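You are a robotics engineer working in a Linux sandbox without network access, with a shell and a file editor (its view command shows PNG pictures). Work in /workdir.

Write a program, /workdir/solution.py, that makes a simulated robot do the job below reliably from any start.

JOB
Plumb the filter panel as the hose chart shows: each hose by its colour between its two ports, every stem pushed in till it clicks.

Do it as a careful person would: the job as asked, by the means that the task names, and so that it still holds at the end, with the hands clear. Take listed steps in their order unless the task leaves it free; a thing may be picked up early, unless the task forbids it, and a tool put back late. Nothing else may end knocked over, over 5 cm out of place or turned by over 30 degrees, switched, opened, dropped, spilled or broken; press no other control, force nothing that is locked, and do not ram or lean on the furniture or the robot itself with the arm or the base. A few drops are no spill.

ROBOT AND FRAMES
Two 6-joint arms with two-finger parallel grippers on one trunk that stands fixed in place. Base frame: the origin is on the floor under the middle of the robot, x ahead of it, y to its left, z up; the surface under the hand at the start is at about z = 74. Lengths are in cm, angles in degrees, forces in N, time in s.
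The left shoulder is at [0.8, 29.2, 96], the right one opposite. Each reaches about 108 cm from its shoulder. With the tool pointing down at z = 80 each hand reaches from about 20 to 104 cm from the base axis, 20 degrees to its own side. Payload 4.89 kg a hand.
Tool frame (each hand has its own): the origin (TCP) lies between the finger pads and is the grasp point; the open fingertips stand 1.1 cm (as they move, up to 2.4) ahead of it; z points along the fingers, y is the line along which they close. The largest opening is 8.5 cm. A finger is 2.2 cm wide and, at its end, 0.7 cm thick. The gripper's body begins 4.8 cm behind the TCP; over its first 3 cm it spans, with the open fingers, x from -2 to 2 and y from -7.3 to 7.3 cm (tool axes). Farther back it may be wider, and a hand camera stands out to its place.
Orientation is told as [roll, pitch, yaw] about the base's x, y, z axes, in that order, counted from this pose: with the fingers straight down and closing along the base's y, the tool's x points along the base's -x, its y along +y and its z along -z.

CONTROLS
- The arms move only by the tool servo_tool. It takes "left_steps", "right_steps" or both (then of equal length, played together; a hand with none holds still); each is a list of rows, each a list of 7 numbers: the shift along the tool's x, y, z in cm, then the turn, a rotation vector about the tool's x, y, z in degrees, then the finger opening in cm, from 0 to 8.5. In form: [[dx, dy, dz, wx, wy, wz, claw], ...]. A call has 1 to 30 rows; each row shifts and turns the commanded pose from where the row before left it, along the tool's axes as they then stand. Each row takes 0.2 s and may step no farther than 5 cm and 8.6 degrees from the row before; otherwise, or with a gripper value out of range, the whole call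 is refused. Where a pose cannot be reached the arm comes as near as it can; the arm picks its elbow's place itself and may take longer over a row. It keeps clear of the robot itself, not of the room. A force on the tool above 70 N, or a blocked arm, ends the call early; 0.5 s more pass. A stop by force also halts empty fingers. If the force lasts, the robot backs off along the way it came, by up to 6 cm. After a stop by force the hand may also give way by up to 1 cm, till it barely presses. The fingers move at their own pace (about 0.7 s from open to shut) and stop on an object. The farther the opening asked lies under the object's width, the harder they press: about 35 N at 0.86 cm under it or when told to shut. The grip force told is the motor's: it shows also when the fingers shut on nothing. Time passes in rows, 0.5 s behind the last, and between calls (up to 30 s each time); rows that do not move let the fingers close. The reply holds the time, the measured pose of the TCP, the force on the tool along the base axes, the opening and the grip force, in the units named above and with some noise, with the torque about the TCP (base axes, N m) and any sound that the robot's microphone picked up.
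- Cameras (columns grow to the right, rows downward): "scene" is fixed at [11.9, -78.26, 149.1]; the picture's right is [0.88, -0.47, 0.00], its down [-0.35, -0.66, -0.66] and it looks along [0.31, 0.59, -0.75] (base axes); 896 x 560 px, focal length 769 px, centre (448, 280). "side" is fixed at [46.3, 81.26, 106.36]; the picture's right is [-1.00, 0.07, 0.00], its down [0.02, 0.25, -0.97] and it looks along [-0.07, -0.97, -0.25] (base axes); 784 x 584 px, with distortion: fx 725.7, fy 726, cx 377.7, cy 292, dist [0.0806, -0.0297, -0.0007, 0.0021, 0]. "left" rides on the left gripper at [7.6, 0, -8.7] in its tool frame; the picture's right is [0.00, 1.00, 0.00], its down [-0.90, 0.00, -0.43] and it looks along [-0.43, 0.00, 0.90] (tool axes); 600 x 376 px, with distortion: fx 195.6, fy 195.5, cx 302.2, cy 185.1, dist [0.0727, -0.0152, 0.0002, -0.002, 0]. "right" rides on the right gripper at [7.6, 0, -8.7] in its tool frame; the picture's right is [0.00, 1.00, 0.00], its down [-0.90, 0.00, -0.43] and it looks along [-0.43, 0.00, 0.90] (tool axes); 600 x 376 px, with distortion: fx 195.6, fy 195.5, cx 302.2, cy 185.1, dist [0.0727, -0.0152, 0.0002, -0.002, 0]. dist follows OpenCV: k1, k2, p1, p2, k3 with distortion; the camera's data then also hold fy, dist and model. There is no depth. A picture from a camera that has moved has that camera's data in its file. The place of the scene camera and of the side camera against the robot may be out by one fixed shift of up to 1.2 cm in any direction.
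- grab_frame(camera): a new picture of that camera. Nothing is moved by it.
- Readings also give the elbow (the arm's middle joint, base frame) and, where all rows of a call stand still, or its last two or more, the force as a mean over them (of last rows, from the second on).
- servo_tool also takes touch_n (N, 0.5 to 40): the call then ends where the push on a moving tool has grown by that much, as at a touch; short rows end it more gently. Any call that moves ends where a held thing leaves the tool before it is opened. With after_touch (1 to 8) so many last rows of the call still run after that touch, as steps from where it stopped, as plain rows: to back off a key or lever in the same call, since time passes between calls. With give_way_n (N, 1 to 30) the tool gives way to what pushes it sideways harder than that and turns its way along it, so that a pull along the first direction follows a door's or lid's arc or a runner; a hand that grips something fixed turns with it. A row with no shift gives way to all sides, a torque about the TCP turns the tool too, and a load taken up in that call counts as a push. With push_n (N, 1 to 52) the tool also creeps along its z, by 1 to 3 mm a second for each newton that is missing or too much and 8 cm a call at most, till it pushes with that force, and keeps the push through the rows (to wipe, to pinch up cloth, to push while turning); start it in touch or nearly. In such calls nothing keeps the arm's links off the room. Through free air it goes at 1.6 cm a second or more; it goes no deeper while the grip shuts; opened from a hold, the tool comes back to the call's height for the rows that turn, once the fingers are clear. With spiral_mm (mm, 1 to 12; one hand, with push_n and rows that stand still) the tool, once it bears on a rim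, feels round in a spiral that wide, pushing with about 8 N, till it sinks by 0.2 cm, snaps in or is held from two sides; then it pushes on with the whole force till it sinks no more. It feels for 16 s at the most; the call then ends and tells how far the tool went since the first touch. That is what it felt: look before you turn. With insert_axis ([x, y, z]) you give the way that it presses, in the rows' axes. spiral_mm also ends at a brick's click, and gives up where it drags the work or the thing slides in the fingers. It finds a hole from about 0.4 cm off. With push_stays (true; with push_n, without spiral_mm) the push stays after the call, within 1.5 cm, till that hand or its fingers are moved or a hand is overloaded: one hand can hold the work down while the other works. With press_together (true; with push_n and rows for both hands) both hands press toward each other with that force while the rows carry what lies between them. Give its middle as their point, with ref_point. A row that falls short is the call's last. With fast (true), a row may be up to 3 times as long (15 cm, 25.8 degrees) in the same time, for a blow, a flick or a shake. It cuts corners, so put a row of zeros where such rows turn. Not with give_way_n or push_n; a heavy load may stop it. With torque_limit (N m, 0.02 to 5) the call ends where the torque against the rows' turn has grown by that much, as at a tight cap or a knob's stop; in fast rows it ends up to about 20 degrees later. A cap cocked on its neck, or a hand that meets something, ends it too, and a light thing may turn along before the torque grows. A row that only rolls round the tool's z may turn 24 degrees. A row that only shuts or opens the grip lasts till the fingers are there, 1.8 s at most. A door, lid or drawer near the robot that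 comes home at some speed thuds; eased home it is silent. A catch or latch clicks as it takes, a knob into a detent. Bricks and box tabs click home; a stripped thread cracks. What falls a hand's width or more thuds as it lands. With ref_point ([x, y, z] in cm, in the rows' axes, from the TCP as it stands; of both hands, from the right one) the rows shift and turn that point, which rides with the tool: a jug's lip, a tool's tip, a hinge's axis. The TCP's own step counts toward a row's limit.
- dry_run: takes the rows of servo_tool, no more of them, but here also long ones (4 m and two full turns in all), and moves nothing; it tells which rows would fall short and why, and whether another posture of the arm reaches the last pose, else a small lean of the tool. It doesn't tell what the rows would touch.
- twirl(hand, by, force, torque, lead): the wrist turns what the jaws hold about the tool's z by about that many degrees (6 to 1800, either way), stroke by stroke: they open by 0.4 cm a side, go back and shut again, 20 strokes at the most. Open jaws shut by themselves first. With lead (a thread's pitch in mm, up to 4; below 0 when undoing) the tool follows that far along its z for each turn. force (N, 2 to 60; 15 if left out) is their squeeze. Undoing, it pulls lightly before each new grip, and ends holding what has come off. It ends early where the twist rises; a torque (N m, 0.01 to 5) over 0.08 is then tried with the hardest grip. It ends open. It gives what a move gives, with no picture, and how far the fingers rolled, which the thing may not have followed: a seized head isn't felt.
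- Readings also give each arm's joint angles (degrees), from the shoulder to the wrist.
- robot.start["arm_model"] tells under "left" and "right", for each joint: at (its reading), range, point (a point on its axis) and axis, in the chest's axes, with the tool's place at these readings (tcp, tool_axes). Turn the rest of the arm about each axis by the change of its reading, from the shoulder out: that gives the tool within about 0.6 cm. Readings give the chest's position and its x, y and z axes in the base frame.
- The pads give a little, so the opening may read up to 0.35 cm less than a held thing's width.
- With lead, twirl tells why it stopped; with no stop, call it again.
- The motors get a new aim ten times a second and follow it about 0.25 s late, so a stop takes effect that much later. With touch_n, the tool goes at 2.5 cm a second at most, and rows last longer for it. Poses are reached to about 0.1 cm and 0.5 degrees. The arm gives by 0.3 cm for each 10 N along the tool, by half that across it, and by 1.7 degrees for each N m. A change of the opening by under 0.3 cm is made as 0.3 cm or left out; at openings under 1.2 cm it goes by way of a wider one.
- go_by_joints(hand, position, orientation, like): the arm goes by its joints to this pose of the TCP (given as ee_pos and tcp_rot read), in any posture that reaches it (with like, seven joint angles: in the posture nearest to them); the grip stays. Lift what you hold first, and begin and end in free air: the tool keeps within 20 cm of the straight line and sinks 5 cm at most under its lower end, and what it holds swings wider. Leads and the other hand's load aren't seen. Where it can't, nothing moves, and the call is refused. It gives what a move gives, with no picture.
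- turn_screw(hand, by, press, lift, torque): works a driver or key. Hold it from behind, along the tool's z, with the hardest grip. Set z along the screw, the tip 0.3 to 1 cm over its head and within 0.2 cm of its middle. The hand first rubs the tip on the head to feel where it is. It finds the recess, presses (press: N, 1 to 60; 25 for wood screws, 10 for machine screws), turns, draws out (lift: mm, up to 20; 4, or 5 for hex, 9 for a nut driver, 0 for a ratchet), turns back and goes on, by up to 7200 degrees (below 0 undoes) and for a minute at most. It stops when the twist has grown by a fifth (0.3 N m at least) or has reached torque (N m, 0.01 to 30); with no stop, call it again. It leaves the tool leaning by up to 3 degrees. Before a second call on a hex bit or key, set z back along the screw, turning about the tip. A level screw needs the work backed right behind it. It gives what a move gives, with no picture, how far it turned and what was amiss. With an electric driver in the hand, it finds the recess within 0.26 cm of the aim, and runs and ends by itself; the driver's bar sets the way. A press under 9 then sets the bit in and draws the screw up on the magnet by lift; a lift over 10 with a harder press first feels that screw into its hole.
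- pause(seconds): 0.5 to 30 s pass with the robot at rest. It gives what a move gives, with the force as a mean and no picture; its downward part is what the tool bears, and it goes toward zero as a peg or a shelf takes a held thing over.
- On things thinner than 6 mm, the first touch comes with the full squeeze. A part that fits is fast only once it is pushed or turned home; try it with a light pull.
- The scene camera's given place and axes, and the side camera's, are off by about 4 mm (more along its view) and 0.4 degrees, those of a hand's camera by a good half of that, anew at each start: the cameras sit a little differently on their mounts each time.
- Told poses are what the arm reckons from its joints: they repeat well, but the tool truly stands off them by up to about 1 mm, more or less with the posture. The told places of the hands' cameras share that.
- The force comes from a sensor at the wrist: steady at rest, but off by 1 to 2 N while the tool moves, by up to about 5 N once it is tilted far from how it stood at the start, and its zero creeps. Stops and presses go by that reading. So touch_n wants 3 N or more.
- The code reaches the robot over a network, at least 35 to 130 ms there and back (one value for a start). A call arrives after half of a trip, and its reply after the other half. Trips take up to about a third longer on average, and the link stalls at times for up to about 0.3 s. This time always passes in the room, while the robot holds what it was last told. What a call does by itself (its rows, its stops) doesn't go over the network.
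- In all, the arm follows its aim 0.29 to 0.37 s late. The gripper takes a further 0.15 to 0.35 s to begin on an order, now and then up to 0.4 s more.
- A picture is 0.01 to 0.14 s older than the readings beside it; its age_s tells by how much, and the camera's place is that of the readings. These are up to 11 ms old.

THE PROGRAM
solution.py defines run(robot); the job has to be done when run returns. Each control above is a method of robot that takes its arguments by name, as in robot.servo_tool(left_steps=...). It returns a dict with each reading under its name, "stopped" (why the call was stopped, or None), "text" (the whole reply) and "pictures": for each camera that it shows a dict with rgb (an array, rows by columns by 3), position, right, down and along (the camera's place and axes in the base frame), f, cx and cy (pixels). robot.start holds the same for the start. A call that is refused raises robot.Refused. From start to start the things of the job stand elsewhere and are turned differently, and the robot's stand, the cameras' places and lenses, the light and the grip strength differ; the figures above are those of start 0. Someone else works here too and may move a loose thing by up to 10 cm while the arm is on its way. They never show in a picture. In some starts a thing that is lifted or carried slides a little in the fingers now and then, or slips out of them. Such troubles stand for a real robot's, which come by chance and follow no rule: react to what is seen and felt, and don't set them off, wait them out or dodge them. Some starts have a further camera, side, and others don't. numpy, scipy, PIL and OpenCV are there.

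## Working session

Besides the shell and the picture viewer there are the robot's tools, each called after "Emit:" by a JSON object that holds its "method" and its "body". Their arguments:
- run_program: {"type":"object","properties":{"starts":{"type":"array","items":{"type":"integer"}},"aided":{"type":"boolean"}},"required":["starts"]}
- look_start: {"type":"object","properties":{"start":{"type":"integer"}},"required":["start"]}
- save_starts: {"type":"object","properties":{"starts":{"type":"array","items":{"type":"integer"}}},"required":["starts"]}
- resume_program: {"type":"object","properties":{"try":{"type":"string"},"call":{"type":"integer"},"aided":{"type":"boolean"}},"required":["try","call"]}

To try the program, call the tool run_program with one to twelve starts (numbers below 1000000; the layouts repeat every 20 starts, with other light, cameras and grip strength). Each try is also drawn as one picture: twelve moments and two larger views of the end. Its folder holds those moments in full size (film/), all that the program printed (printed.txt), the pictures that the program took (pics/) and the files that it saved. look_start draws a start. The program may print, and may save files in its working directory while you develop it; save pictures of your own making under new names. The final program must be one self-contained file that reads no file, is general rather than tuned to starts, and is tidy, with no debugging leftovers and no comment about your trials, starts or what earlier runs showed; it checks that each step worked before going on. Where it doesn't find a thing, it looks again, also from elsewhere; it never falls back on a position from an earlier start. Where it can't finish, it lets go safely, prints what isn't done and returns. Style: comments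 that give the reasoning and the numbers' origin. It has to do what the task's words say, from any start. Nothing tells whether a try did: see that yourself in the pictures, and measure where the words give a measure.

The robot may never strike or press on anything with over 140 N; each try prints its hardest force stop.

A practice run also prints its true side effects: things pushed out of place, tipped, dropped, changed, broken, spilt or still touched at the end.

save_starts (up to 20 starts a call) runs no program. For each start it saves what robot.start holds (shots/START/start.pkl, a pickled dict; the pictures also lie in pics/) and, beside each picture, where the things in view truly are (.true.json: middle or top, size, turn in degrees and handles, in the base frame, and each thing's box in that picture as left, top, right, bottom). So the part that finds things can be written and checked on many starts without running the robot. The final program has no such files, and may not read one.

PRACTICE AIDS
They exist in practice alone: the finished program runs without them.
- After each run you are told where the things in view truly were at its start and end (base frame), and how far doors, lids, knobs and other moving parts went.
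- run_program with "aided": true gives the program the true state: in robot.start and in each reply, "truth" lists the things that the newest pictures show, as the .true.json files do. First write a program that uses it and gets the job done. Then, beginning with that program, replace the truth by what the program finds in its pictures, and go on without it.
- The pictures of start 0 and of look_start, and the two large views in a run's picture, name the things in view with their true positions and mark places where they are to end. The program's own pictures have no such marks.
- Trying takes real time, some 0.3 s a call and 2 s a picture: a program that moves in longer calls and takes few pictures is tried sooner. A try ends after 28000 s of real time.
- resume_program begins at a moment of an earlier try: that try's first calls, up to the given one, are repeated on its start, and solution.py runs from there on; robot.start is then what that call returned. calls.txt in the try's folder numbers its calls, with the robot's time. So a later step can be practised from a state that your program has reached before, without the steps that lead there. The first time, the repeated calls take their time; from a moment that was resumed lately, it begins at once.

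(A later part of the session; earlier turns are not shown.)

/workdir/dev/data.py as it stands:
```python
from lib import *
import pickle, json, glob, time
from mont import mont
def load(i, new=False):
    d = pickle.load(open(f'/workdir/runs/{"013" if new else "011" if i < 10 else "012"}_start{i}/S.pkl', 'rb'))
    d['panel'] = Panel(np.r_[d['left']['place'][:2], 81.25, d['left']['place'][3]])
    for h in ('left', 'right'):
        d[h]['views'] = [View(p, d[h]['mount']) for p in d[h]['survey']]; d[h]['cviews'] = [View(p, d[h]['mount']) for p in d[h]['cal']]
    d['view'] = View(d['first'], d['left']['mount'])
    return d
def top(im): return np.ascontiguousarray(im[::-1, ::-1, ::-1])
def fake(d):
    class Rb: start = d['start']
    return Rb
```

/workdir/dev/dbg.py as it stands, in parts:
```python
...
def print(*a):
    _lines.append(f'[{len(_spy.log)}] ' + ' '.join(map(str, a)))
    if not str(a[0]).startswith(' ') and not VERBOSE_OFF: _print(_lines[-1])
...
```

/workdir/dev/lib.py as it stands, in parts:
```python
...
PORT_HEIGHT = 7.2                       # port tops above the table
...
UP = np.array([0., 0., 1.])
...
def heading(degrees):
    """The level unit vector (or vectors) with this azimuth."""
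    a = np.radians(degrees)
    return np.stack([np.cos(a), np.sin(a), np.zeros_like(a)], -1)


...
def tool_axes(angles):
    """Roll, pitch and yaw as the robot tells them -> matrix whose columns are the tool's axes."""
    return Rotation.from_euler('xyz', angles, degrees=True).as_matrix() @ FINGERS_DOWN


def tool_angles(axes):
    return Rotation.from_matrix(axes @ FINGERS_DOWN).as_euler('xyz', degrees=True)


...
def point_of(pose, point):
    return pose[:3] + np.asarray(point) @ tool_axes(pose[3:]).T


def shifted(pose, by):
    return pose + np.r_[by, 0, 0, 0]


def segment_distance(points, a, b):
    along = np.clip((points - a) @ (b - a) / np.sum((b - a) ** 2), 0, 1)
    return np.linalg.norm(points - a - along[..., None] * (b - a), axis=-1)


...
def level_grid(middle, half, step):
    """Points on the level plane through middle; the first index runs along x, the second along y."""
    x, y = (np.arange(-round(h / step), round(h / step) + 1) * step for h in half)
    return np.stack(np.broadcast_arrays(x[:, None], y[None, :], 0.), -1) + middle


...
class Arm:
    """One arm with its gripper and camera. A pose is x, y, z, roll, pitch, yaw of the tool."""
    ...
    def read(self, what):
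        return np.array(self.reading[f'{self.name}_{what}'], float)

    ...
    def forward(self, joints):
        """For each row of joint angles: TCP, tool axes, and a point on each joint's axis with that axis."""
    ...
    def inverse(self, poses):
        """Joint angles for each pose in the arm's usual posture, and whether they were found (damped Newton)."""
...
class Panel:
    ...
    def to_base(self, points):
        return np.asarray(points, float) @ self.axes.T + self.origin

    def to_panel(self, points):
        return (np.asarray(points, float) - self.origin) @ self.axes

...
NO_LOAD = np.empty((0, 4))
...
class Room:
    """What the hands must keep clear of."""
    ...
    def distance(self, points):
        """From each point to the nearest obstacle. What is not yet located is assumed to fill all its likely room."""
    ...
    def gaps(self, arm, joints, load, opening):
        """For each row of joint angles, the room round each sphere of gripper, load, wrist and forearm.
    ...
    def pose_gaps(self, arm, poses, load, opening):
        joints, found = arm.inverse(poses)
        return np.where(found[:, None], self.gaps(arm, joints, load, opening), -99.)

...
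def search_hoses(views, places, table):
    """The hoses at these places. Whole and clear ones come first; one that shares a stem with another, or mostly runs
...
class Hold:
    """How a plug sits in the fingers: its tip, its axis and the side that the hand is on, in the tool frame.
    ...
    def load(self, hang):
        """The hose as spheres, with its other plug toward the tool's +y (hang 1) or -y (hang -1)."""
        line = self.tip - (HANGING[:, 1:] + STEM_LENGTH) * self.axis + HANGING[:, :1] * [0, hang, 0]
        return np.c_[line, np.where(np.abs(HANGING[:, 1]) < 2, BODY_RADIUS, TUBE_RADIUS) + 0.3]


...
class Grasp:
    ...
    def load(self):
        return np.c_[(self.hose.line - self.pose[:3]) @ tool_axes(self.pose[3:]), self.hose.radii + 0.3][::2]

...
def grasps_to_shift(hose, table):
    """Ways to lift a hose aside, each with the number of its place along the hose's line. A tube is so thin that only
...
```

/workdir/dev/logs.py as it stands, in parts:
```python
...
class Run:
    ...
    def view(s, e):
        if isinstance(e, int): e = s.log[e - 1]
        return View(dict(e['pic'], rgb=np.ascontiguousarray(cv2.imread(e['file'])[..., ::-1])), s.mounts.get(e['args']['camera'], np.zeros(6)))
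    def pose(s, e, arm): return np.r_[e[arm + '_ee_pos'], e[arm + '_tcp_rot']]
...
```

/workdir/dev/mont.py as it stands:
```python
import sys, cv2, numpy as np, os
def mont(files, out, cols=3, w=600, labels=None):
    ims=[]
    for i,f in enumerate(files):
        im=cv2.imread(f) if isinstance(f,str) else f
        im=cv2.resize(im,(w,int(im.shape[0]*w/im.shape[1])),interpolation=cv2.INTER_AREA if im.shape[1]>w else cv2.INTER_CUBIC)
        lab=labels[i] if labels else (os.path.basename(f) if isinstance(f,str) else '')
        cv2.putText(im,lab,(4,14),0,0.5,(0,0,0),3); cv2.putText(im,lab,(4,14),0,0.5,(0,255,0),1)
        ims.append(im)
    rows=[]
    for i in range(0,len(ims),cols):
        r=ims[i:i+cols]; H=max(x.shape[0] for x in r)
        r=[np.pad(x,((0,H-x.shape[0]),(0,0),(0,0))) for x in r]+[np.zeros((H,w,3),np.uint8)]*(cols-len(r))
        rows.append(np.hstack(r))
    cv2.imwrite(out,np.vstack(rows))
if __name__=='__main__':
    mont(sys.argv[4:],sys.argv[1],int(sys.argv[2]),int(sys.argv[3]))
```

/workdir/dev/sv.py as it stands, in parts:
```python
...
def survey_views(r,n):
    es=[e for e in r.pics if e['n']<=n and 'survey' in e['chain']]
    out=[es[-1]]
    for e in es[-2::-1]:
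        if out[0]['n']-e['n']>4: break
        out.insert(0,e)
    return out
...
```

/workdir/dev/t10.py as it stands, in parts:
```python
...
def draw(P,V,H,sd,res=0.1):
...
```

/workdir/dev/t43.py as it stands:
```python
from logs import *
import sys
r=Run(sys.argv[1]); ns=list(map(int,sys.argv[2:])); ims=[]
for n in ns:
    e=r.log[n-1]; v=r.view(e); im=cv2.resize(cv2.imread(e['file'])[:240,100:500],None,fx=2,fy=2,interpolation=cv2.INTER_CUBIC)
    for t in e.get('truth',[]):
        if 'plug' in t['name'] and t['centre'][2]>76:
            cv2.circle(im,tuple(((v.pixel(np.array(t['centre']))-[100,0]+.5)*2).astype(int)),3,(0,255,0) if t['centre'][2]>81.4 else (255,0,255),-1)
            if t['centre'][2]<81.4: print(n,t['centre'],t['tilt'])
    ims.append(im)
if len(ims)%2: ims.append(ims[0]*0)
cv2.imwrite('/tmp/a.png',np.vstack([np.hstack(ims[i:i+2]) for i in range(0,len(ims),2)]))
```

```bash
cd /workdir/dev && awk -F'[][]' '$2>=95 && $2<=215' ../runs/036_start7/lines.txt | grep -v -E 'review|survey|lean|tap|panel' | cut -c1-200; python3 - <<'E'
from logs import *
r=Run('036_start7'); print(r.panel,[(e['n']) for e in r.pics if 135<e['n']<156])
E
```

```text
[112]  first 3 37 left [54.9 30.7 74.7] 3.0 SEDIMENT OUT 44 1.0 33.0
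[116]    pick [54.95 30.67 74.7 ] [ 0.09 -1.    0.  ]
[126]    rim [-0.02 33.  ] [ 0. -1.  0.]
[128]    feel [ 0.02 -0.04 -1.12] : it sank and bears again, or is
[132]    push [ 0.01  0.   -1.62] snap
[134]  ## yellow hose SEDIMENT OUT - CARBON IN True 189
[141]    cands [(0.25, 0.2, [0.3, -0.2, 0.4]), (0.01, 0.48, [2.4, 0.5, -0.0]), (-0.16, 0.43, [5.1, -1.7, 0.1]), (-0.22, 0.38, [1.9, -3.7, 2.9])]
[141]  hanging left 2 0.25 [62.11 25.22 80.24]
[145]    cands [(0.2, 0.12, [0.3, -0.2, 0.4]), (-0.08, 0.38, [2.4, 0.6, -0.2])]
[145]  hanging left 3 0.2 [62.11 25.22 80.22]
[148]    cands [(0.21, 0.1, [0.4, -0.1, 0.3]), (0.28, 0.39, [2.4, 0.5, -0.2]), (-0.25, 0.35, [0.8, -2.1, 2.5])]
[148]  hanging left 4 0.28 [64.13 25.96 79.64]
[151]    cands [(0.18, 0.08, [0.4, -0.1, 0.3]), (0.26, 0.38, [2.4, 0.5, -0.2])]
[151]  hanging left 5 0.26 [64.16 25.94 79.64]
[151] yellow hose SEDIMENT OUT - CARBON IN: the hanging plug cannot be reached
[153]  ## yellow hose SEDIMENT OUT - CARBON IN False 222
[156]    found 0.78 [69.36 11.24 81.2   0.02]
[168]  ## yellow hose SEDIMENT OUT - CARBON IN True 236
[175]    cands [(0.4, 0.4, [-0.1, -0.2, -0.2]), (-0.09, 0.59, [-1.7, -1.9, 2.7]), (0.01, 0.52, [1.5, -1.4, 0.1]), (-0.14, 0.45, [1.2, -4.2, 0.7])]
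[175]  hanging left 2 0.41 [64.1  25.96 79.68]
[179]    cands [(0.37, 0.4, [-0.1, -0.2, -0.2]), (0.36, 0.39, [-0.1, -0.2, -0.2]), (0.24, 0.38, [1.2, -0.7, 2.5]), (-0.11, 0.37, [1.4, -1.4, 0.2])]
[179]  hanging left 3 0.37 [64.12 25.94 79.62]
[183]    cands [(0.43, 0.5, [-0.1, -0.3, -0.4]), (0.43, 0.5, [-0.0, -0.3, -0.4]), (0.18, 0.41, [0.9, -1.2, 3.0])]
[183]  hanging left 4 0.43 [64.13 25.85 79.5 ]
[183] yellow hose SEDIMENT OUT - CARBON IN: the hanging plug cannot be reached
[185]  ## yellow hose SEDIMENT OUT - CARBON IN False 269
[188]    found 0.77 [69.33 11.3  81.21 -0.17]
[200]  ## yellow hose SEDIMENT OUT - CARBON IN True 287
[207]    cands [(0.46, 0.49, [-0.2, -0.2, -0.1]), (-0.07, 0.57, [-1.7, -1.9, 2.7]), (0.47, 0.53, [-0.2, -0.2, -0.3]), (0.18, 0.47, [-0.6, -0.9, 3.6])]
[207]  hanging left 2 0.47 [63.99 25.96 79.59]
[207] yellow hose SEDIMENT OUT - CARBON IN: the hanging plug cannot be reached
[209]  ## yellow hose SEDIMENT OUT - CARBON IN False 298
[212]    found 0.76 [69.21 11.08 81.21 -0.7 ]
[69.3  11.2  81.21 -0.04] [138, 141, 145, 148, 151]
```

```bash
cd /workdir/dev && python3 - <<'E'
from logs import *
r=Run('036_start7')
for e in r.pics:
    if 118<e['n']<156: print(e['n'],e['chain'][-25:],[(t['centre'],t['tilt']) for t in e.get('truth',[]) if 'plug' in t['name'] and 'yellow' in t['name'] and t['centre'][2]>76])
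E
python3 logs.py 036_start7 131 141;  python3 t43.py 036_start7 124 138 141 148
```

```text
119 pick/take/check_hold/look []
121 first_end/check_hold/look [([54.8, 30.7, 83.7], 90)]
124 first_end/seat/look [([65.4, 23.5, 86.3], 23), ([63.9, 23.6, 89.3], 1)]
138 econd_end/look_round/look [([64.3, 25.8, 79.7], 13), ([63.8, 23.3, 81.7], 1)]
141 econd_end/look_round/look [([64.3, 25.8, 79.7], 13), ([63.8, 23.3, 81.7], 1)]
145 econd_end/look_round/look [([64.3, 25.8, 79.7], 13), ([63.8, 23.3, 81.7], 1)]
148 econd_end/look_round/look [([64.3, 25.8, 79.7], 13), ([63.8, 23.3, 81.7], 1)]
151 econd_end/look_round/look [([64.3, 25.8, 79.7], 13), ([63.8, 23.3, 81.7], 1)]
131 first_end/seat/push_home/press l 1  t=185.0 [ 62.57  22.13  84.14  -1.   -34.2   45.  ] F [-1. -3. 16.] w 1.44 snap 
132 first_end/seat/push_home/press l 1  t=185.8 [ 62.59  22.13  84.16  -0.5  -33.5   44.8 ] F [ 0. -1. -0.] w 1.44  
133 end/seat/push_home/let_go/grip l 1  t=187.1 [ 62.6   22.13  84.16  -0.6  -33.5   44.8 ] F [ 0. -1. -1.] w 2.96  
134 irst_end/seat/push_home/let_go l 5  t=188.7 [ 59.38  18.92  88.08  -0.5  -33.5   44.8 ] F [ 0. -1. -1.] w 2.96  
135 second_end/grip l 1  t=189.7 [ 59.4   18.94  88.09  -0.5  -33.5   44.8 ] F [ 0. -1. -1.] w 2.96  
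138 [64.3, 25.8, 79.7] 13
141 [64.3, 25.8, 79.7] 13
148 [64.3, 25.8, 79.7] 13
```

View /tmp/a.png

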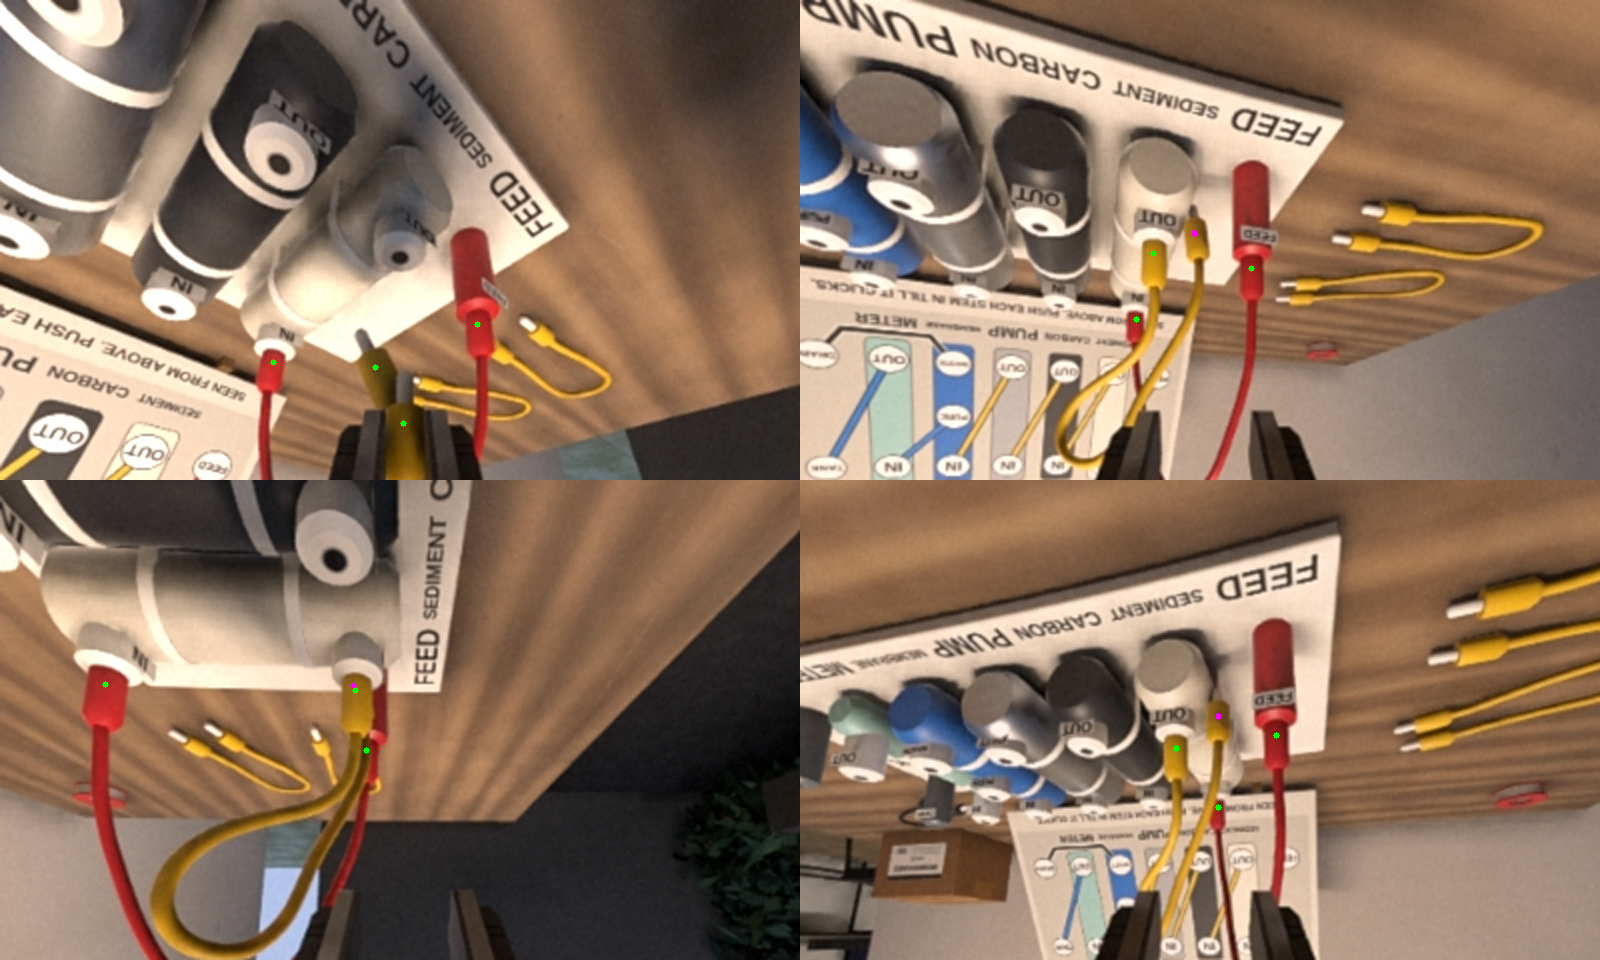

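```bash
cd /workdir/dev && cat > t44.py <<'E'
from logs import *
import sys
for d in sorted(sum([glob.glob(f'/workdir/runs/{p}_start*') for p in sys.argv[1:]],[])):
    name=os.path.basename(d); r=Run(name); out=[]; last=None
    for e in r.log:
        if 'pic' not in e and e['call']!='dry_run': last=e
        if 'pic' in e and e['chain'].endswith('first_end/seat/look'):
            h=e['args']['camera']; pose=r.pose(last,h); hold=Hold(); mid=point_of(pose,hold.tip-2.1*hold.axis)
            T=[np.array(t['centre'])-mid for t in e.get('truth',[]) if 'plug' in t['name'] and t['centre'][2]>83 and 1<np.linalg.norm(np.array(t['centre'])-mid)<9]
            for t in T: out.append(f"{e['n']}:({t@heading(pose[5]):+.1f} {t@heading(pose[5]+90):+.1f} {t[2]:+.1f})")
    print(name,*out)
E
python3 t44.py 032 034 036; python3 - <<'E'
from logs import *
r=Run('036_start7')
e=r.log[122]; print(e['chain']); pose=r.pose(r.log[119],'left'); A=tool_axes(pose[3:]); p=pose[:3].copy(); hold=Hold()
for row in e['args']['left_steps']:
    p=p+A@row[:3]; A=A@Rotation.from_rotvec(row[3:6],degrees=True).as_matrix()
    print(r.P.to_panel(p).round(1), tool_angles(A).round(), 'free plug', r.P.to_panel(p+A@hold.load(1)[-3,:3]).round(1))
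E
```

```text
032_start0 64:(+0.7 +3.5 -1.8) 128:(-0.4 -3.1 -1.7) 200:(+0.4 -2.4 -1.5) 265:(-0.2 -3.0 -1.8) 334:(+0.8 -2.5 -1.7)
032_start2 58:(-0.4 +3.6 -2.0) 128:(+1.1 -2.7 -1.6) 199:(+0.6 +3.0 -1.6) 264:(-1.5 -3.0 -1.6) 401:(-0.6 -3.3 -1.7)
032_start3 58:(+0.1 +3.2 -2.3) 126:(+0.6 -2.9 -1.8) 196:(+0.6 +3.5 -1.7) 261:(-1.6 -3.5 -1.6) 330:(+0.3 -2.9 -1.8)
032_start5 118:(+0.6 -3.1 -1.6) 194:(+1.1 +2.7 -1.7) 434:(-0.2 -2.4 -1.8)
032_start6 55:(+0.3 -2.5 -1.6) 117:(-0.3 -2.5 -1.3) 184:(+0.5 -2.7 -1.3) 247:(-0.0 -2.7 -1.5) 381:(+0.5 +2.6 -1.8)
032_start9 58:(-0.8 +3.6 -2.2) 105:(+0.8 +2.4 -1.6) 171:(+1.0 -2.5 -1.6) 240:(+0.3 +3.1 -1.7) 321:(+0.9 -2.6 -1.5) 388:(+1.0 -3.2 -1.9)
034_start1 91:(-0.3 -2.6 -1.6) 191:(-1.1 -3.1 -1.6) 298:(+0.8 +2.5 -1.7) 431:(-0.5 -3.1 -1.7) 505:(+1.6 -2.8 -1.7)
034_start5 91:(+0.9 +3.4 -1.6) 157:(-1.5 -3.1 -1.5) 300:(-0.0 +3.0 -1.6) 364:(-0.5 -5.6 -1.4) 426:(+0.6 +3.1 -1.5) 485:(+0.8 +3.6 -1.7) 550:(-1.5 -1.9 -1.7) 683:(+0.6 -2.9 -0.0)
036_start10 91:(+0.0 -2.7 -1.8) 155:(-0.5 -2.8 -1.6) 226:(+0.3 +3.0 -1.8) 291:(+1.5 -3.0 -1.7) 429:(+0.5 +2.7 -1.8)
036_start12 58:(-0.0 -2.8 -1.7) 125:(+1.6 -3.0 -1.9) 190:(+0.3 -2.9 -1.8) 258:(-0.4 -2.8 -1.8)
036_start13 58:(+1.8 +3.0 -2.0) 123:(+0.4 +3.0 -2.0) 189:(+1.0 +3.3 -1.9) 256:(-0.4 -3.2 -1.8) 392:(+0.4 +2.4 -1.6)
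036_start14 91:(-0.7 +4.0 -1.8) 160:(+0.4 -3.1 -1.6) 231:(+0.6 +3.1 -1.9) 296:(+1.1 -2.6 -1.5) 363:(+1.5 -3.3 -1.7)
036_start16 58:(-0.9 -2.7 -1.6) 122:(+1.1 -2.6 -1.6) 190:(+0.5 +3.6 -1.8) 257:(-1.1 -2.9 -1.6) 326:(+0.8 -1.8 -1.5)
036_start18 91:(+0.6 -3.2 -1.8) 156:(+0.0 -2.8 -1.7) 224:(+0.2 +3.1 -1.7) 293:(+0.2 -3.0 -1.7) 461:(+0.6 +2.4 -1.7)
036_start4 58:(-0.2 +3.5 -2.3) 125:(-1.2 -3.1 -1.7) 269:(+0.1 +3.0 -1.7) 333:(-0.1 -2.9 -1.7) 502:(+0.2 +2.8 -1.6)
036_start7 58:(-0.2 -2.9 -1.7) 124:(+1.0 -1.2 -3.0) 286:(-0.7 +2.9 -1.7) 350:(+1.1 -2.6 -1.6) 418:(+0.1 +2.9 -1.8)
first_end/go
[-14.9  21.6   4. ] [-0. 56. 92.] free plug [-17.6  17.2   2.2]
[-15.3  20.8   3.4] [-1. 50. 87.] free plug [-18.3  16.8   1.2]
[-15.5  20.2   3. ] [-1. 45. 82.] free plug [-18.9  16.6   0.4]
[-15.6  19.8   2.7] [-1. 40. 78.] free plug [-19.1  16.7  -0.2]
[-15.6  19.4   2.6] [-1. 36. 74.] free plug [-19.2  16.8  -0.6]
[-15.4  19.2   2.6] [-1. 32. 71.] free plug [-19.1  17.   -0.9]
[-15.1  19.    2.7] [-0. 27. 68.] free plug [-18.8  17.3  -1. ]
[-14.7  18.8   2.9] [-0. 23. 66.] free plug [-18.4  17.5  -0.9]
[-14.2  18.5   3.3] [ 0. 18. 63.] free plug [-17.8  17.8  -0.7]
[-13.6  18.3   3.8] [ 1. 14. 61.] free plug [-17.1  18.   -0.4]
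[-12.9  18.    4.6] [ 1.  9. 58.] free plug [-16.3  18.1   0.2]
[-12.1  17.6   5.5] [ 1.  4. 56.] free plug [-15.3  18.2   1.1]
[-11.3  17.1   6.6] [ 1. -1. 54.] free plug [-14.2  18.1   2.1]
[-10.5  16.5   7.8] [ 2. -5. 52.] free plug [-13.2  17.9   3.3]
[-9.7 15.9  9.1] [ 2. -9. 50.] free plug [-12.2  17.7   4.5]
[-9.  15.2 10.6] [  2. -14.  49.] free plug [-11.2  17.3   6. ]
[-8.3 14.4 12.3] [  2. -18.  47.] free plug [-10.2  16.8   7.7]
[-7.7 13.3 14.3] [  1. -24.  46.] free plug [-9.2 16.1  9.8]
[-7.  12.  16.8] [  1. -29.  45.] free plug [-8.2 15.1 12.4]
[-6.6 11.  17.1] [ -0. -33.  44.] free plug [-7.5 14.3 12.7]
[-6.6 11.  13.7] [ -0. -33.  44.] free plug [-7.4 14.3  9.4]
[-6.8 11.1 10.6] [ -0. -33.  44.] free plug [-7.6 14.3  6.2]
```

```bash
cd /workdir/dev && cat sv.py; awk -F'[][]' '$2>=355 && $2<=530' ../runs/036_start12/lines.txt | grep -v -E 'review|lean|tap' | cut -c1-200
```

```text
"""sv.py RUN:N ... : mosaic of the survey that ends at call N, with the traced hoses"""
from logs import *
import sys
from t10 import draw
def survey_views(r,n):
    es=[e for e in r.pics if e['n']<=n and 'survey' in e['chain']]
    out=[es[-1]]
    for e in es[-2::-1]:
        if out[0]['n']-e['n']>4: break
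        out.insert(0,e)
    return out
if __name__=='__main__':
  ims=[]
  for a in sys.argv[1:]:
    name,n=a.split(':'); r=Run(name); es=survey_views(r,int(n)); V=[r.view(e) for e in es]; P=r.P; sd=1 if es[0]['args']['camera']=='left' else -1
    places = np.vstack([level_grid([0, 30 * sd, z - PORT_HEIGHT], (36, 24), 0.3).reshape(-1, 3) for z in (0.7, 1.5)])
    H=[h for c in COLOURS for h in search_hoses(V,c,P.to_base(places),P.table)]
    print(a,P.place.round(1),[(h.colour,round(h.score,2),[p.middle.round(1).tolist() for p in h.plugs]) for h in H])
    ims+=[draw(P,V,H,sd)]
    mont([e['file'] for e in es],'../v/b.png',3,600)
  mont(ims,'../v/a.png',min(5,len(ims)),380,sys.argv[1:])
[355]    rim [-0.18 33.  ] [-1.  0.  3.]
[357]    feel [ 0.14  0.03 -1.07] ): it sank and bears again, or i
[362]    push [-0.    0.   -1.81] snap
[364]  ## blue hose METER OUT - TANK True 603
[379]  survey -1 [('blue', 2, 0.0), ('black', 2, 0.0)]
[379] blue hose METER OUT - TANK: no hose can be got hold of
[381]  ## blue hose METER OUT - TANK False 627
[384]    found 0.72 [45.24 -4.43 81.24 -7.49]
[396]    panel 13 0.36 [-0.01  0.01 -0.   -0.06]
[396]  ## blue hose METER OUT - TANK True 642
[411]  survey -1 [('blue', 2, 0.0), ('black', 2, 0.0)]
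[411] blue hose METER OUT - TANK: no hose can be got hold of
[413]  ## blue hose METER OUT - TANK False 668
[416]    found 0.71 [45.26 -4.42 81.24 -7.32]
[428]    panel 13 0.34 [-0.    0.   -0.    0.02]
[428]  ## blue hose METER OUT - TANK True 683
[443]  survey -1 [('blue', 2, 0.0), ('black', 2, 0.0)]
[443] blue hose METER OUT - TANK: no hose can be got hold of
[445]  ## blue hose METER OUT - TANK False 709
[448]    found 0.74 [45.05 -4.59 81.24 -7.16]
[460]    panel 13 0.32 [ 0.   -0.02 -0.   -0.03]
[460]  ## blue hose METER OUT - TANK True 724
[475]  survey -1 [('blue', 2, 0.0), ('black', 2, 0.0)]
[475] blue hose METER OUT - TANK: no hose can be got hold of
[477]  ## black hose WASTE - DRAIN False 748
[480]    found 0.72 [45.14 -4.57 81.24 -7.16]
[492]    panel 13 0.23 [ 0.   -0.   -0.    0.08]
[492]  ## black hose WASTE - DRAIN True 764
[507]  survey -1 [('blue', 2, 0.0), ('black', 2, 0.0)]
[507]  first 2 48 right [ 57.4 -34.1  74.8] 3.0 DRAIN 128 1.0 57
[511]    pick [ 57.42 -34.06  74.74] [-0.41  0.91  0.  ]
[520]    panel 0 inf [0. 0. 0. 0.]
[520] black hose WASTE - DRAIN: DRAIN is not where it was
[525]    lay [  1.1 -28.7  -4.3] [  0.  33. -96.]
```

View /workdir/runs/036_start12/film.png

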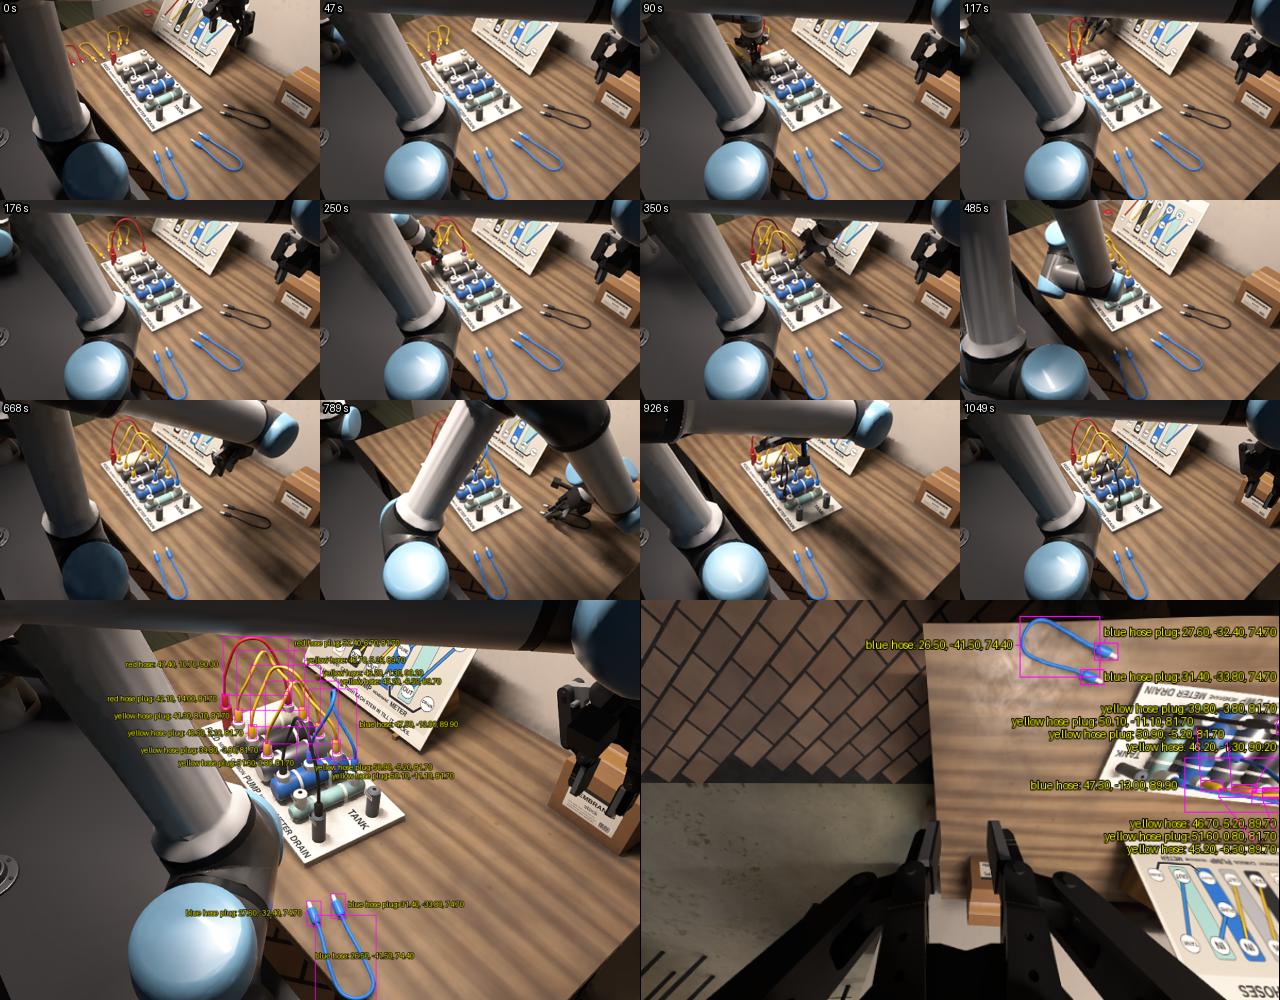

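```bash
cd /workdir/dev && cat >> logs.py <<'E'
E
python3 - <<'E'
import re
s=open('sv.py').read()
s=s[:s.index("if __name__")]+'''class Rob:
    def __init__(s,r): s.start=r.start
def room_of(r):
    arms=[Arm(Rob(r),'left'),Arm(Rob(r),'right')]
    return Room(arms,r.P,r.chart)
def survey(r,n):
    es=survey_views(r,n); V=[r.view(e) for e in es]; P=r.P; sd=1 if es[0]['args']['camera']=='left' else -1
    places = np.vstack([level_grid([0, 29*sd, z - PORT_HEIGHT], (36, 28), 0.3).reshape(-1, 3) for z in (0.7,1.6)])
    places = P.to_base(places[(np.abs(places[:, :2]) > [8.5, 15]).any(1)])
    above = room_of(r).distance(places)
    return es,V,search_hoses(V, places[(above > 0.4) & (above < 1.7)], P.table),sd
if __name__=='__main__':
  ims=[]
  for a in sys.argv[1:]:
    name,n=a.split(':'); r=Run(name); es,V,H,sd=survey(r,int(n)); P=r.P
    print(a,[(h.colour,round(float(h.score),2),[p.middle.round(1).tolist() for p in h.plugs]) for h in H])
    ims+=[draw(P,V,H,sd)]
    mont([e['file'] for e in es],'../v/b.png',3,600)
  mont(ims,'../v/a.png',min(5,len(ims)),380,sys.argv[1:])
'''
open('sv.py','w').write(s)
E
cat t10.py | head -30; python3 - <<'E'
from sv import *
r=Run('036_start12'); es,V,H,sd=survey(r,379); room=room_of(r); h=H[0]; print(h.colour, room.arms[1].limits.T, r.start['arm_model']['right']['range'])
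for n,g in grasps_to_shift(h,r.P.table):
    for arm in room.arms:
        poses=[shifted(g.pose,z*UP) for z in (0,5,9)]
        j,f=arm.inverse(poses); gaps=room.pose_gaps(arm,poses,NO_LOAD,2.2)
        if n in (5,len(h.line)-6,12,30,33,54): print(n,g.hold.slant,arm.name,g.pose.round(),j[0].round(),f.all(),gaps.min().round(1),np.unravel_index(gaps.argmin(),gaps.shape)[1]-gaps.shape[1])
E
```

```text
from data import *
import sys
np.set_printoptions(linewidth=200,suppress=True)
def draw(P,V,H,sd,res=0.1):
    g=P.to_base(level_grid([0,sd*32,0.4-7.25],(34,19),res)); im=0;n=1e-6
    for v in V:
        m=v.shows(g)[...,None]; im=im+v.sample(v.rgb,g)*m.astype(float); n=n+m
    im=top((im/n).astype(np.uint8))
    def px(q): q=P.to_panel(q); return (int((sd*32+19-q[1])/res),int((34-q[0])/res))
    for h in H:
        for q in h.line:
            z=np.clip((q[2]-P.table-0.3)/1.2,0,1); cv2.circle(im,px(q),2,(int(255*z),int(255*(1-z)),int(255*z)),-1)
    return im
if __name__=='__main__':
  ims=[];labs=[]
  for i in map(int,sys.argv[1:]):
    d=load(i); P=d['panel']
    for h,sd,cols in (('left',1,('red','yellow')),('right',-1,('blue','black'))):
        V=d[h]['views'][1:]; HH=[]
        g=P.to_base(np.concatenate([level_grid([0,sd*31,z-7.25],(36,20),0.3).reshape(-1,3) for z in (0.7,1.5)]))
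        s=''
        for c in cols:
            t=time.time(); H=search_hoses(V,c,g,P.table); t=time.time()-t; HH+=H
            s+=f' | {c} {t:.1f}s '+' '.join(f'[{x.score:.2f} {min(p.score for p in x.plugs):.2f} L{(len(x.tube)-1)*.6:.1f} {x.turning:.0f}]' for x in H)
        print(i,s); ims.append(draw(P,V,HH,sd)); labs.append(f'{i}')
  mont(ims,'../v/a.png',6,330,labs)
blue [[-163.  -40.   20.  -59.   16. -168.]
 [ 163.  105.  157.  266.  164.  168.]] [[-170.0, 170.0], [-95.0, 112.0], [0.0, 0.0], [2.0, 164.0], [-66.0, 273.0], [-170.0, 170.0], [-175.0, 175.0]]
5 33 left [  30.  -36.   76.    0.   58. -110.] [ 72.  87.   5.  43. 121. -24.] False -99.0 -42
5 33 right [  30.  -36.   76.    0.   58. -110.] [-75.  18. 165. 130.  61.  21.] True -1.9 -5
5 55 left [  31.  -36.   77.    0.   36. -110.] [ 69.  82.   9.  62. 112. -35.] False -99.0 -42
5 55 right [  31.  -36.   77.    0.   36. -110.] [-59.  -4. 169. 140.  63.  45.] True -3.0 -5
5 75 left [  31.  -35.   77.    0.   16. -110.] [ 66.  64.  44.  97. 101. -43.] True -7.4 -41
5 75 right [  31.  -35.   77.    0.   16. -110.] [-35.  -4. 167. 159.  75.  74.] True -2.6 -5
5 90 left [  31.  -35.   77.    0.    1. -110.] [ 63.  56.  62. 118.  91. -47.] True -4.9 -41
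5 90 right [  31.  -35.   77.    0.    1. -110.] [-15.   2. 162. 164.  89.  94.] True -1.3 -5
59 33 left [  27.  -35.   76.   -0.   57. -109.] [ 74.  86.   5.  42. 119. -22.] False -99.0 -42
59 33 right [  27.  -35.   76.   -0.   57. -109.] [-86.  17. 171. 133.  71.  13.] True -3.4 -5
59 55 left [  27.  -34.   77.    0.   35. -109.] [ 71.  83.   7.  61. 110. -32.] False -99.0 -42
59 55 right [  27.  -34.   77.    0.   35. -109.] [-69. -30. 173. 115.  69.  34.] True -4.6 -6
59 75 left [  27.  -34.   77.    0.   15. -109.] [ 68.  60.  52. 101. 100. -40.] True -10.6 -41
59 75 right [  27.  -34.   77.    0.   15. -109.] [-38. -18. 172. 149.  76.  70.] True -3.9 -5
59 90 left [  27.  -33.   77.    0.    0. -109.] [ 64.  53.  69. 122.  90. -44.] True -6.8 -41
59 90 right [  27.  -33.   77.    0.    0. -109.] [-13.  -3. 167. 164.  90.  95.] True -2.5 -5
12 90 left [ 30. -38.  77.   0.   0.  70.] [ 64.  60.  55. 115.  90. 134.] True -6.6 -41
12 90 right [ 30. -38.  77.   0.   0.  70.] [-24.  -1. 165. 164.  90. -94.] True -2.0 -5
12 90 left [  30.  -38.   77.    0.    0. -110.] [ 64.  60.  55. 115.  90. -46.] True -6.6 -41
12 90 right [  30.  -38.   77.    0.    0. -110.] [-24.  -1. 165. 164.  90.  86.] True -2.0 -5
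30 90 left [ 26. -47.  77.   0.   0.  11.] [69. 78. 19. 96. 90. 80.] True -7.7 -41
30 90 right [ 26. -47.  77.   0.   0.  11.] [-56. -10. 171. 161.  90. -67.] True -3.5 -5
30 90 left [  26.  -47.   77.    0.    0. -169.] [  69.   78.   18.   96.   90. -100.] True -7.7 -41
30 90 right [  26.  -47.   77.    0.    0. -169.] [-56. -10. 171. 161.  90. 113.] True -3.5 -5
33 90 left [ 24. -47.  77.   0.   0. -34.] [70. 75. 25. 99. 90. 36.] True -9.0 -41
33 90 right [ 24. -47.  77.   0.   0. -34.] [-61. -19. 174. 155.  90. -27.] True -4.1 -5
33 90 left [ 24. -47.  77.   0.   0. 146.] [  70.   75.   25.   99.   90. -144.] True -9.0 -41
33 90 right [ 24. -47.  77.   0.   0. 146.] [-61. -19. 174. 155.  90. 153.] True -4.1 -5
```

```bash
cd /workdir/dev && python3 - <<'E'
from sv import *
import pickle
r=Run('036_start12'); es,V,H,sd=survey(r,379); room=room_of(r); h=H[0]; pickle.dump(H,open('/tmp/h12.pkl','wb'))
L,R=room.arms
print(R.resting_links, R.inverse(R.rest)[0], R.forward(R.inverse(R.rest)[0])[2])
for n,g in grasps_to_shift(h,r.P.table):
    if n==5 and g.hold.slant==90:
        j,f=L.inverse([g.pose]); tcp,ax,links,_=L.forward(j); print(links[0]); print(room.distance(links[0]), [segment_distance(links[0],*l) for l in R.resting_links])
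E
```

```text
[(array([ 15.57, -32.05,  96.01]), array([  7.3 , -23.13, 136.74])), (array([ -2.26, -33.07, 136.74]), array([ 25.99, -60.25, 136.19])), (array([ 25.99, -60.25, 136.19]), array([ 42., -58., 112.]))] [[-43.88 -16.61 107.41  90.83  89.95 -43.89]] [[[  6.01 -42.    96.01]
  [ 15.57 -32.05  96.01]
  [ -2.26 -33.07 136.74]
  [ 25.99 -60.25 136.19]
  [ 34.8  -51.1  136.19]
  [ 42.01 -58.02 126.19]]]
[[  6.01  42.    96.01]
 [ -6.23  35.64  96.01]
 [ 21.69  10.31 119.62]
 [ 37.56 -20.26 100.9 ]
 [ 26.29 -26.11 100.9 ]
 [ 30.95 -34.85  90.81]]
[15.01 10.64 20.12 19.67 17.32 16.57] [array([72.61, 68.68, 38.34, 25.26, 12.62, 16.47]), array([85.81, 79.98, 52.43, 51.2 , 43.4 , 50.49]), array([107.48, 106.37,  70.62,  39.59,  37.24,  33.28])]
```

```bash
cd /workdir/dev && awk -F'[][]' '$2>=360' ../runs/036_start16/lines.txt | grep -v -E 'review|lean|tap|panel|rim|feel|push|cands|hanging|final|second|found|False' | cut -c1-170; python3 sv.py 036_start16:381 036_start16:414 036_start16:447 036_start16:515 036_start16:547 036_start16:579 036_start16:657 036_start16:772 | cut -c1-250
```

```text
[363]  ## blue hose METER OUT - TANK True 574
[381]  survey -1 [('blue', 2, 1.0), ('black', 2, 1.0)]
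[381]  shift right blue [ 55.2 -30.2  74.7] 0.7 55 2.2 4
[385]    pick [ 55.18 -30.23  74.73] [-0.36  0.93  0.  ]
[392]    lay [  0.5 -34.8  -4.4] [  0.  35. -96.]
[396]  ## blue hose METER OUT - TANK True 613
[414]  survey -1 [('blue', 2, 1.0), ('black', 2, 1.0)]
[414]  shift right blue [ 45.6 -31.9  74.7] 0.7 55 3.0 4
[418]    pick [ 45.62 -31.9   74.73] [ 0.09  1.   -0.  ]
[425]    lay [ 15.2 -34.7  -4.4] [   0.   35. -100.]
[429]  ## blue hose METER OUT - TANK True 652
[447]  survey -1 [('blue', 2, 0.0), ('black', 2, 0.7)]
[447]  first 2 24 right [ 64.1 -34.9  74.7] 3.0 TANK 95 1.0 33.0
[451]    pick [ 64.06 -34.91  74.73] [0.2  0.98 0.  ]
[473]  ## blue hose METER OUT - TANK True 721
[498]  ## black hose WASTE - DRAIN True 765
[516]  survey -1 [('black', 2, 0.6)]
[516]  shift right black [ 44.9 -31.9  74.8] 0.3 90 2.2 4
[526]    lay [ -7.2 -37.7  -4.6] [ 0.  0. 73.]
[530]  ## black hose WASTE - DRAIN True 807
[548]  survey -1 [('black', 2, 0.0)]
[548]  shift right black [ 40.5 -37.3  74.3] 0.3 90 2.2 0
[558]    lay [ -5.4 -44.   -4.6] [ 0.  0. 77.]
[562]  ## black hose WASTE - DRAIN True 850
[580]  survey -1 [('black', 2, 0.0)]
[580]  shift right black [ 40.5 -43.6  76.9] 0.3 90 2.2 0
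[586] black hose WASTE - DRAIN: the fingers are 0.0 cm apart instead of 0.6
[613]    closer FEED 3 -0.021387318971889613
[622]    closer WASTE 3 None
[622]  ## black hose WASTE - DRAIN True 931
[640]  survey 0 []
[658]  survey -1 [('black', 2, 0.0)]
[658]  shift right black [ 41.8 -40.5  76.6] 0.3 90 2.2 0
[664] black hose WASTE - DRAIN: the fingers are 0.0 cm apart instead of 0.6
[692]    closer DRAIN 3 None
[692]  ## black hose WASTE - DRAIN True 1019
[710]  survey 0 [('black', 1, 0.0)]
[710] black hose WASTE - DRAIN: no hose can be got hold of
[737]    closer DRAIN 3 None
[737]  ## black hose WASTE - DRAIN True 1074
[755]  survey 0 []
[773]  survey -1 [('black', 2, 0.0)]
[773]  shift right black [ 43.3 -35.2  75.7] 0.3 90 2.2 0
[779] black hose WASTE - DRAIN: the fingers are 0.0 cm apart instead of 0.6
[807]    closer DRAIN 3 None
[807]  ## black hose WASTE - DRAIN True 1159
[825]  survey 0 []
[843]  survey -1 [('black', 2, 0.0)]
[843]  shift right black [ 42.2 -38.8  76.1] 0.3 90 2.2 0
[849] black hose WASTE - DRAIN: the fingers are 0.0 cm apart instead of 0.6
[869] Not done: black hose WASTE - DRAIN
036_start16:381 [('blue', 0.9, [[52.7, -31.0, 74.7], [55.2, -30.2, 74.7]]), ('black', 0.74, [[67.1, -33.2, 74.8], [65.8, -32.0, 74.8]])]
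036_start16:414 [('blue', 0.93, [[45.6, -31.9, 74.7], [49.3, -32.4, 74.8]]), ('black', 0.78, [[57.6, -31.2, 75.0], [58.6, -32.3, 74.8]])]
036_start16:447 [('blue', 0.94, [[64.1, -34.9, 74.7], [69.3, -36.2, 74.7]]), ('black', 0.78, [[56.7, -29.3, 74.7], [57.5, -31.5, 74.8]])]
036_start16:515 [('black', 0.79, [[56.6, -29.4, 74.7], [57.3, -31.4, 75.0]])]
036_start16:547 [('black', 0.83, [[44.9, -25.5, 74.8], [46.9, -26.3, 74.8]])]
036_start16:579 [('black', 0.57, [[43.5, -32.1, 74.8], [45.0, -31.6, 75.0]])]
036_start16:657 [('black', 0.64, [[43.5, -32.1, 74.8], [45.0, -31.7, 75.0]])]
036_start16:772 [('black', 0.73, [[43.5, -32.0, 74.9], [45.0, -31.7, 75.1]])]
```

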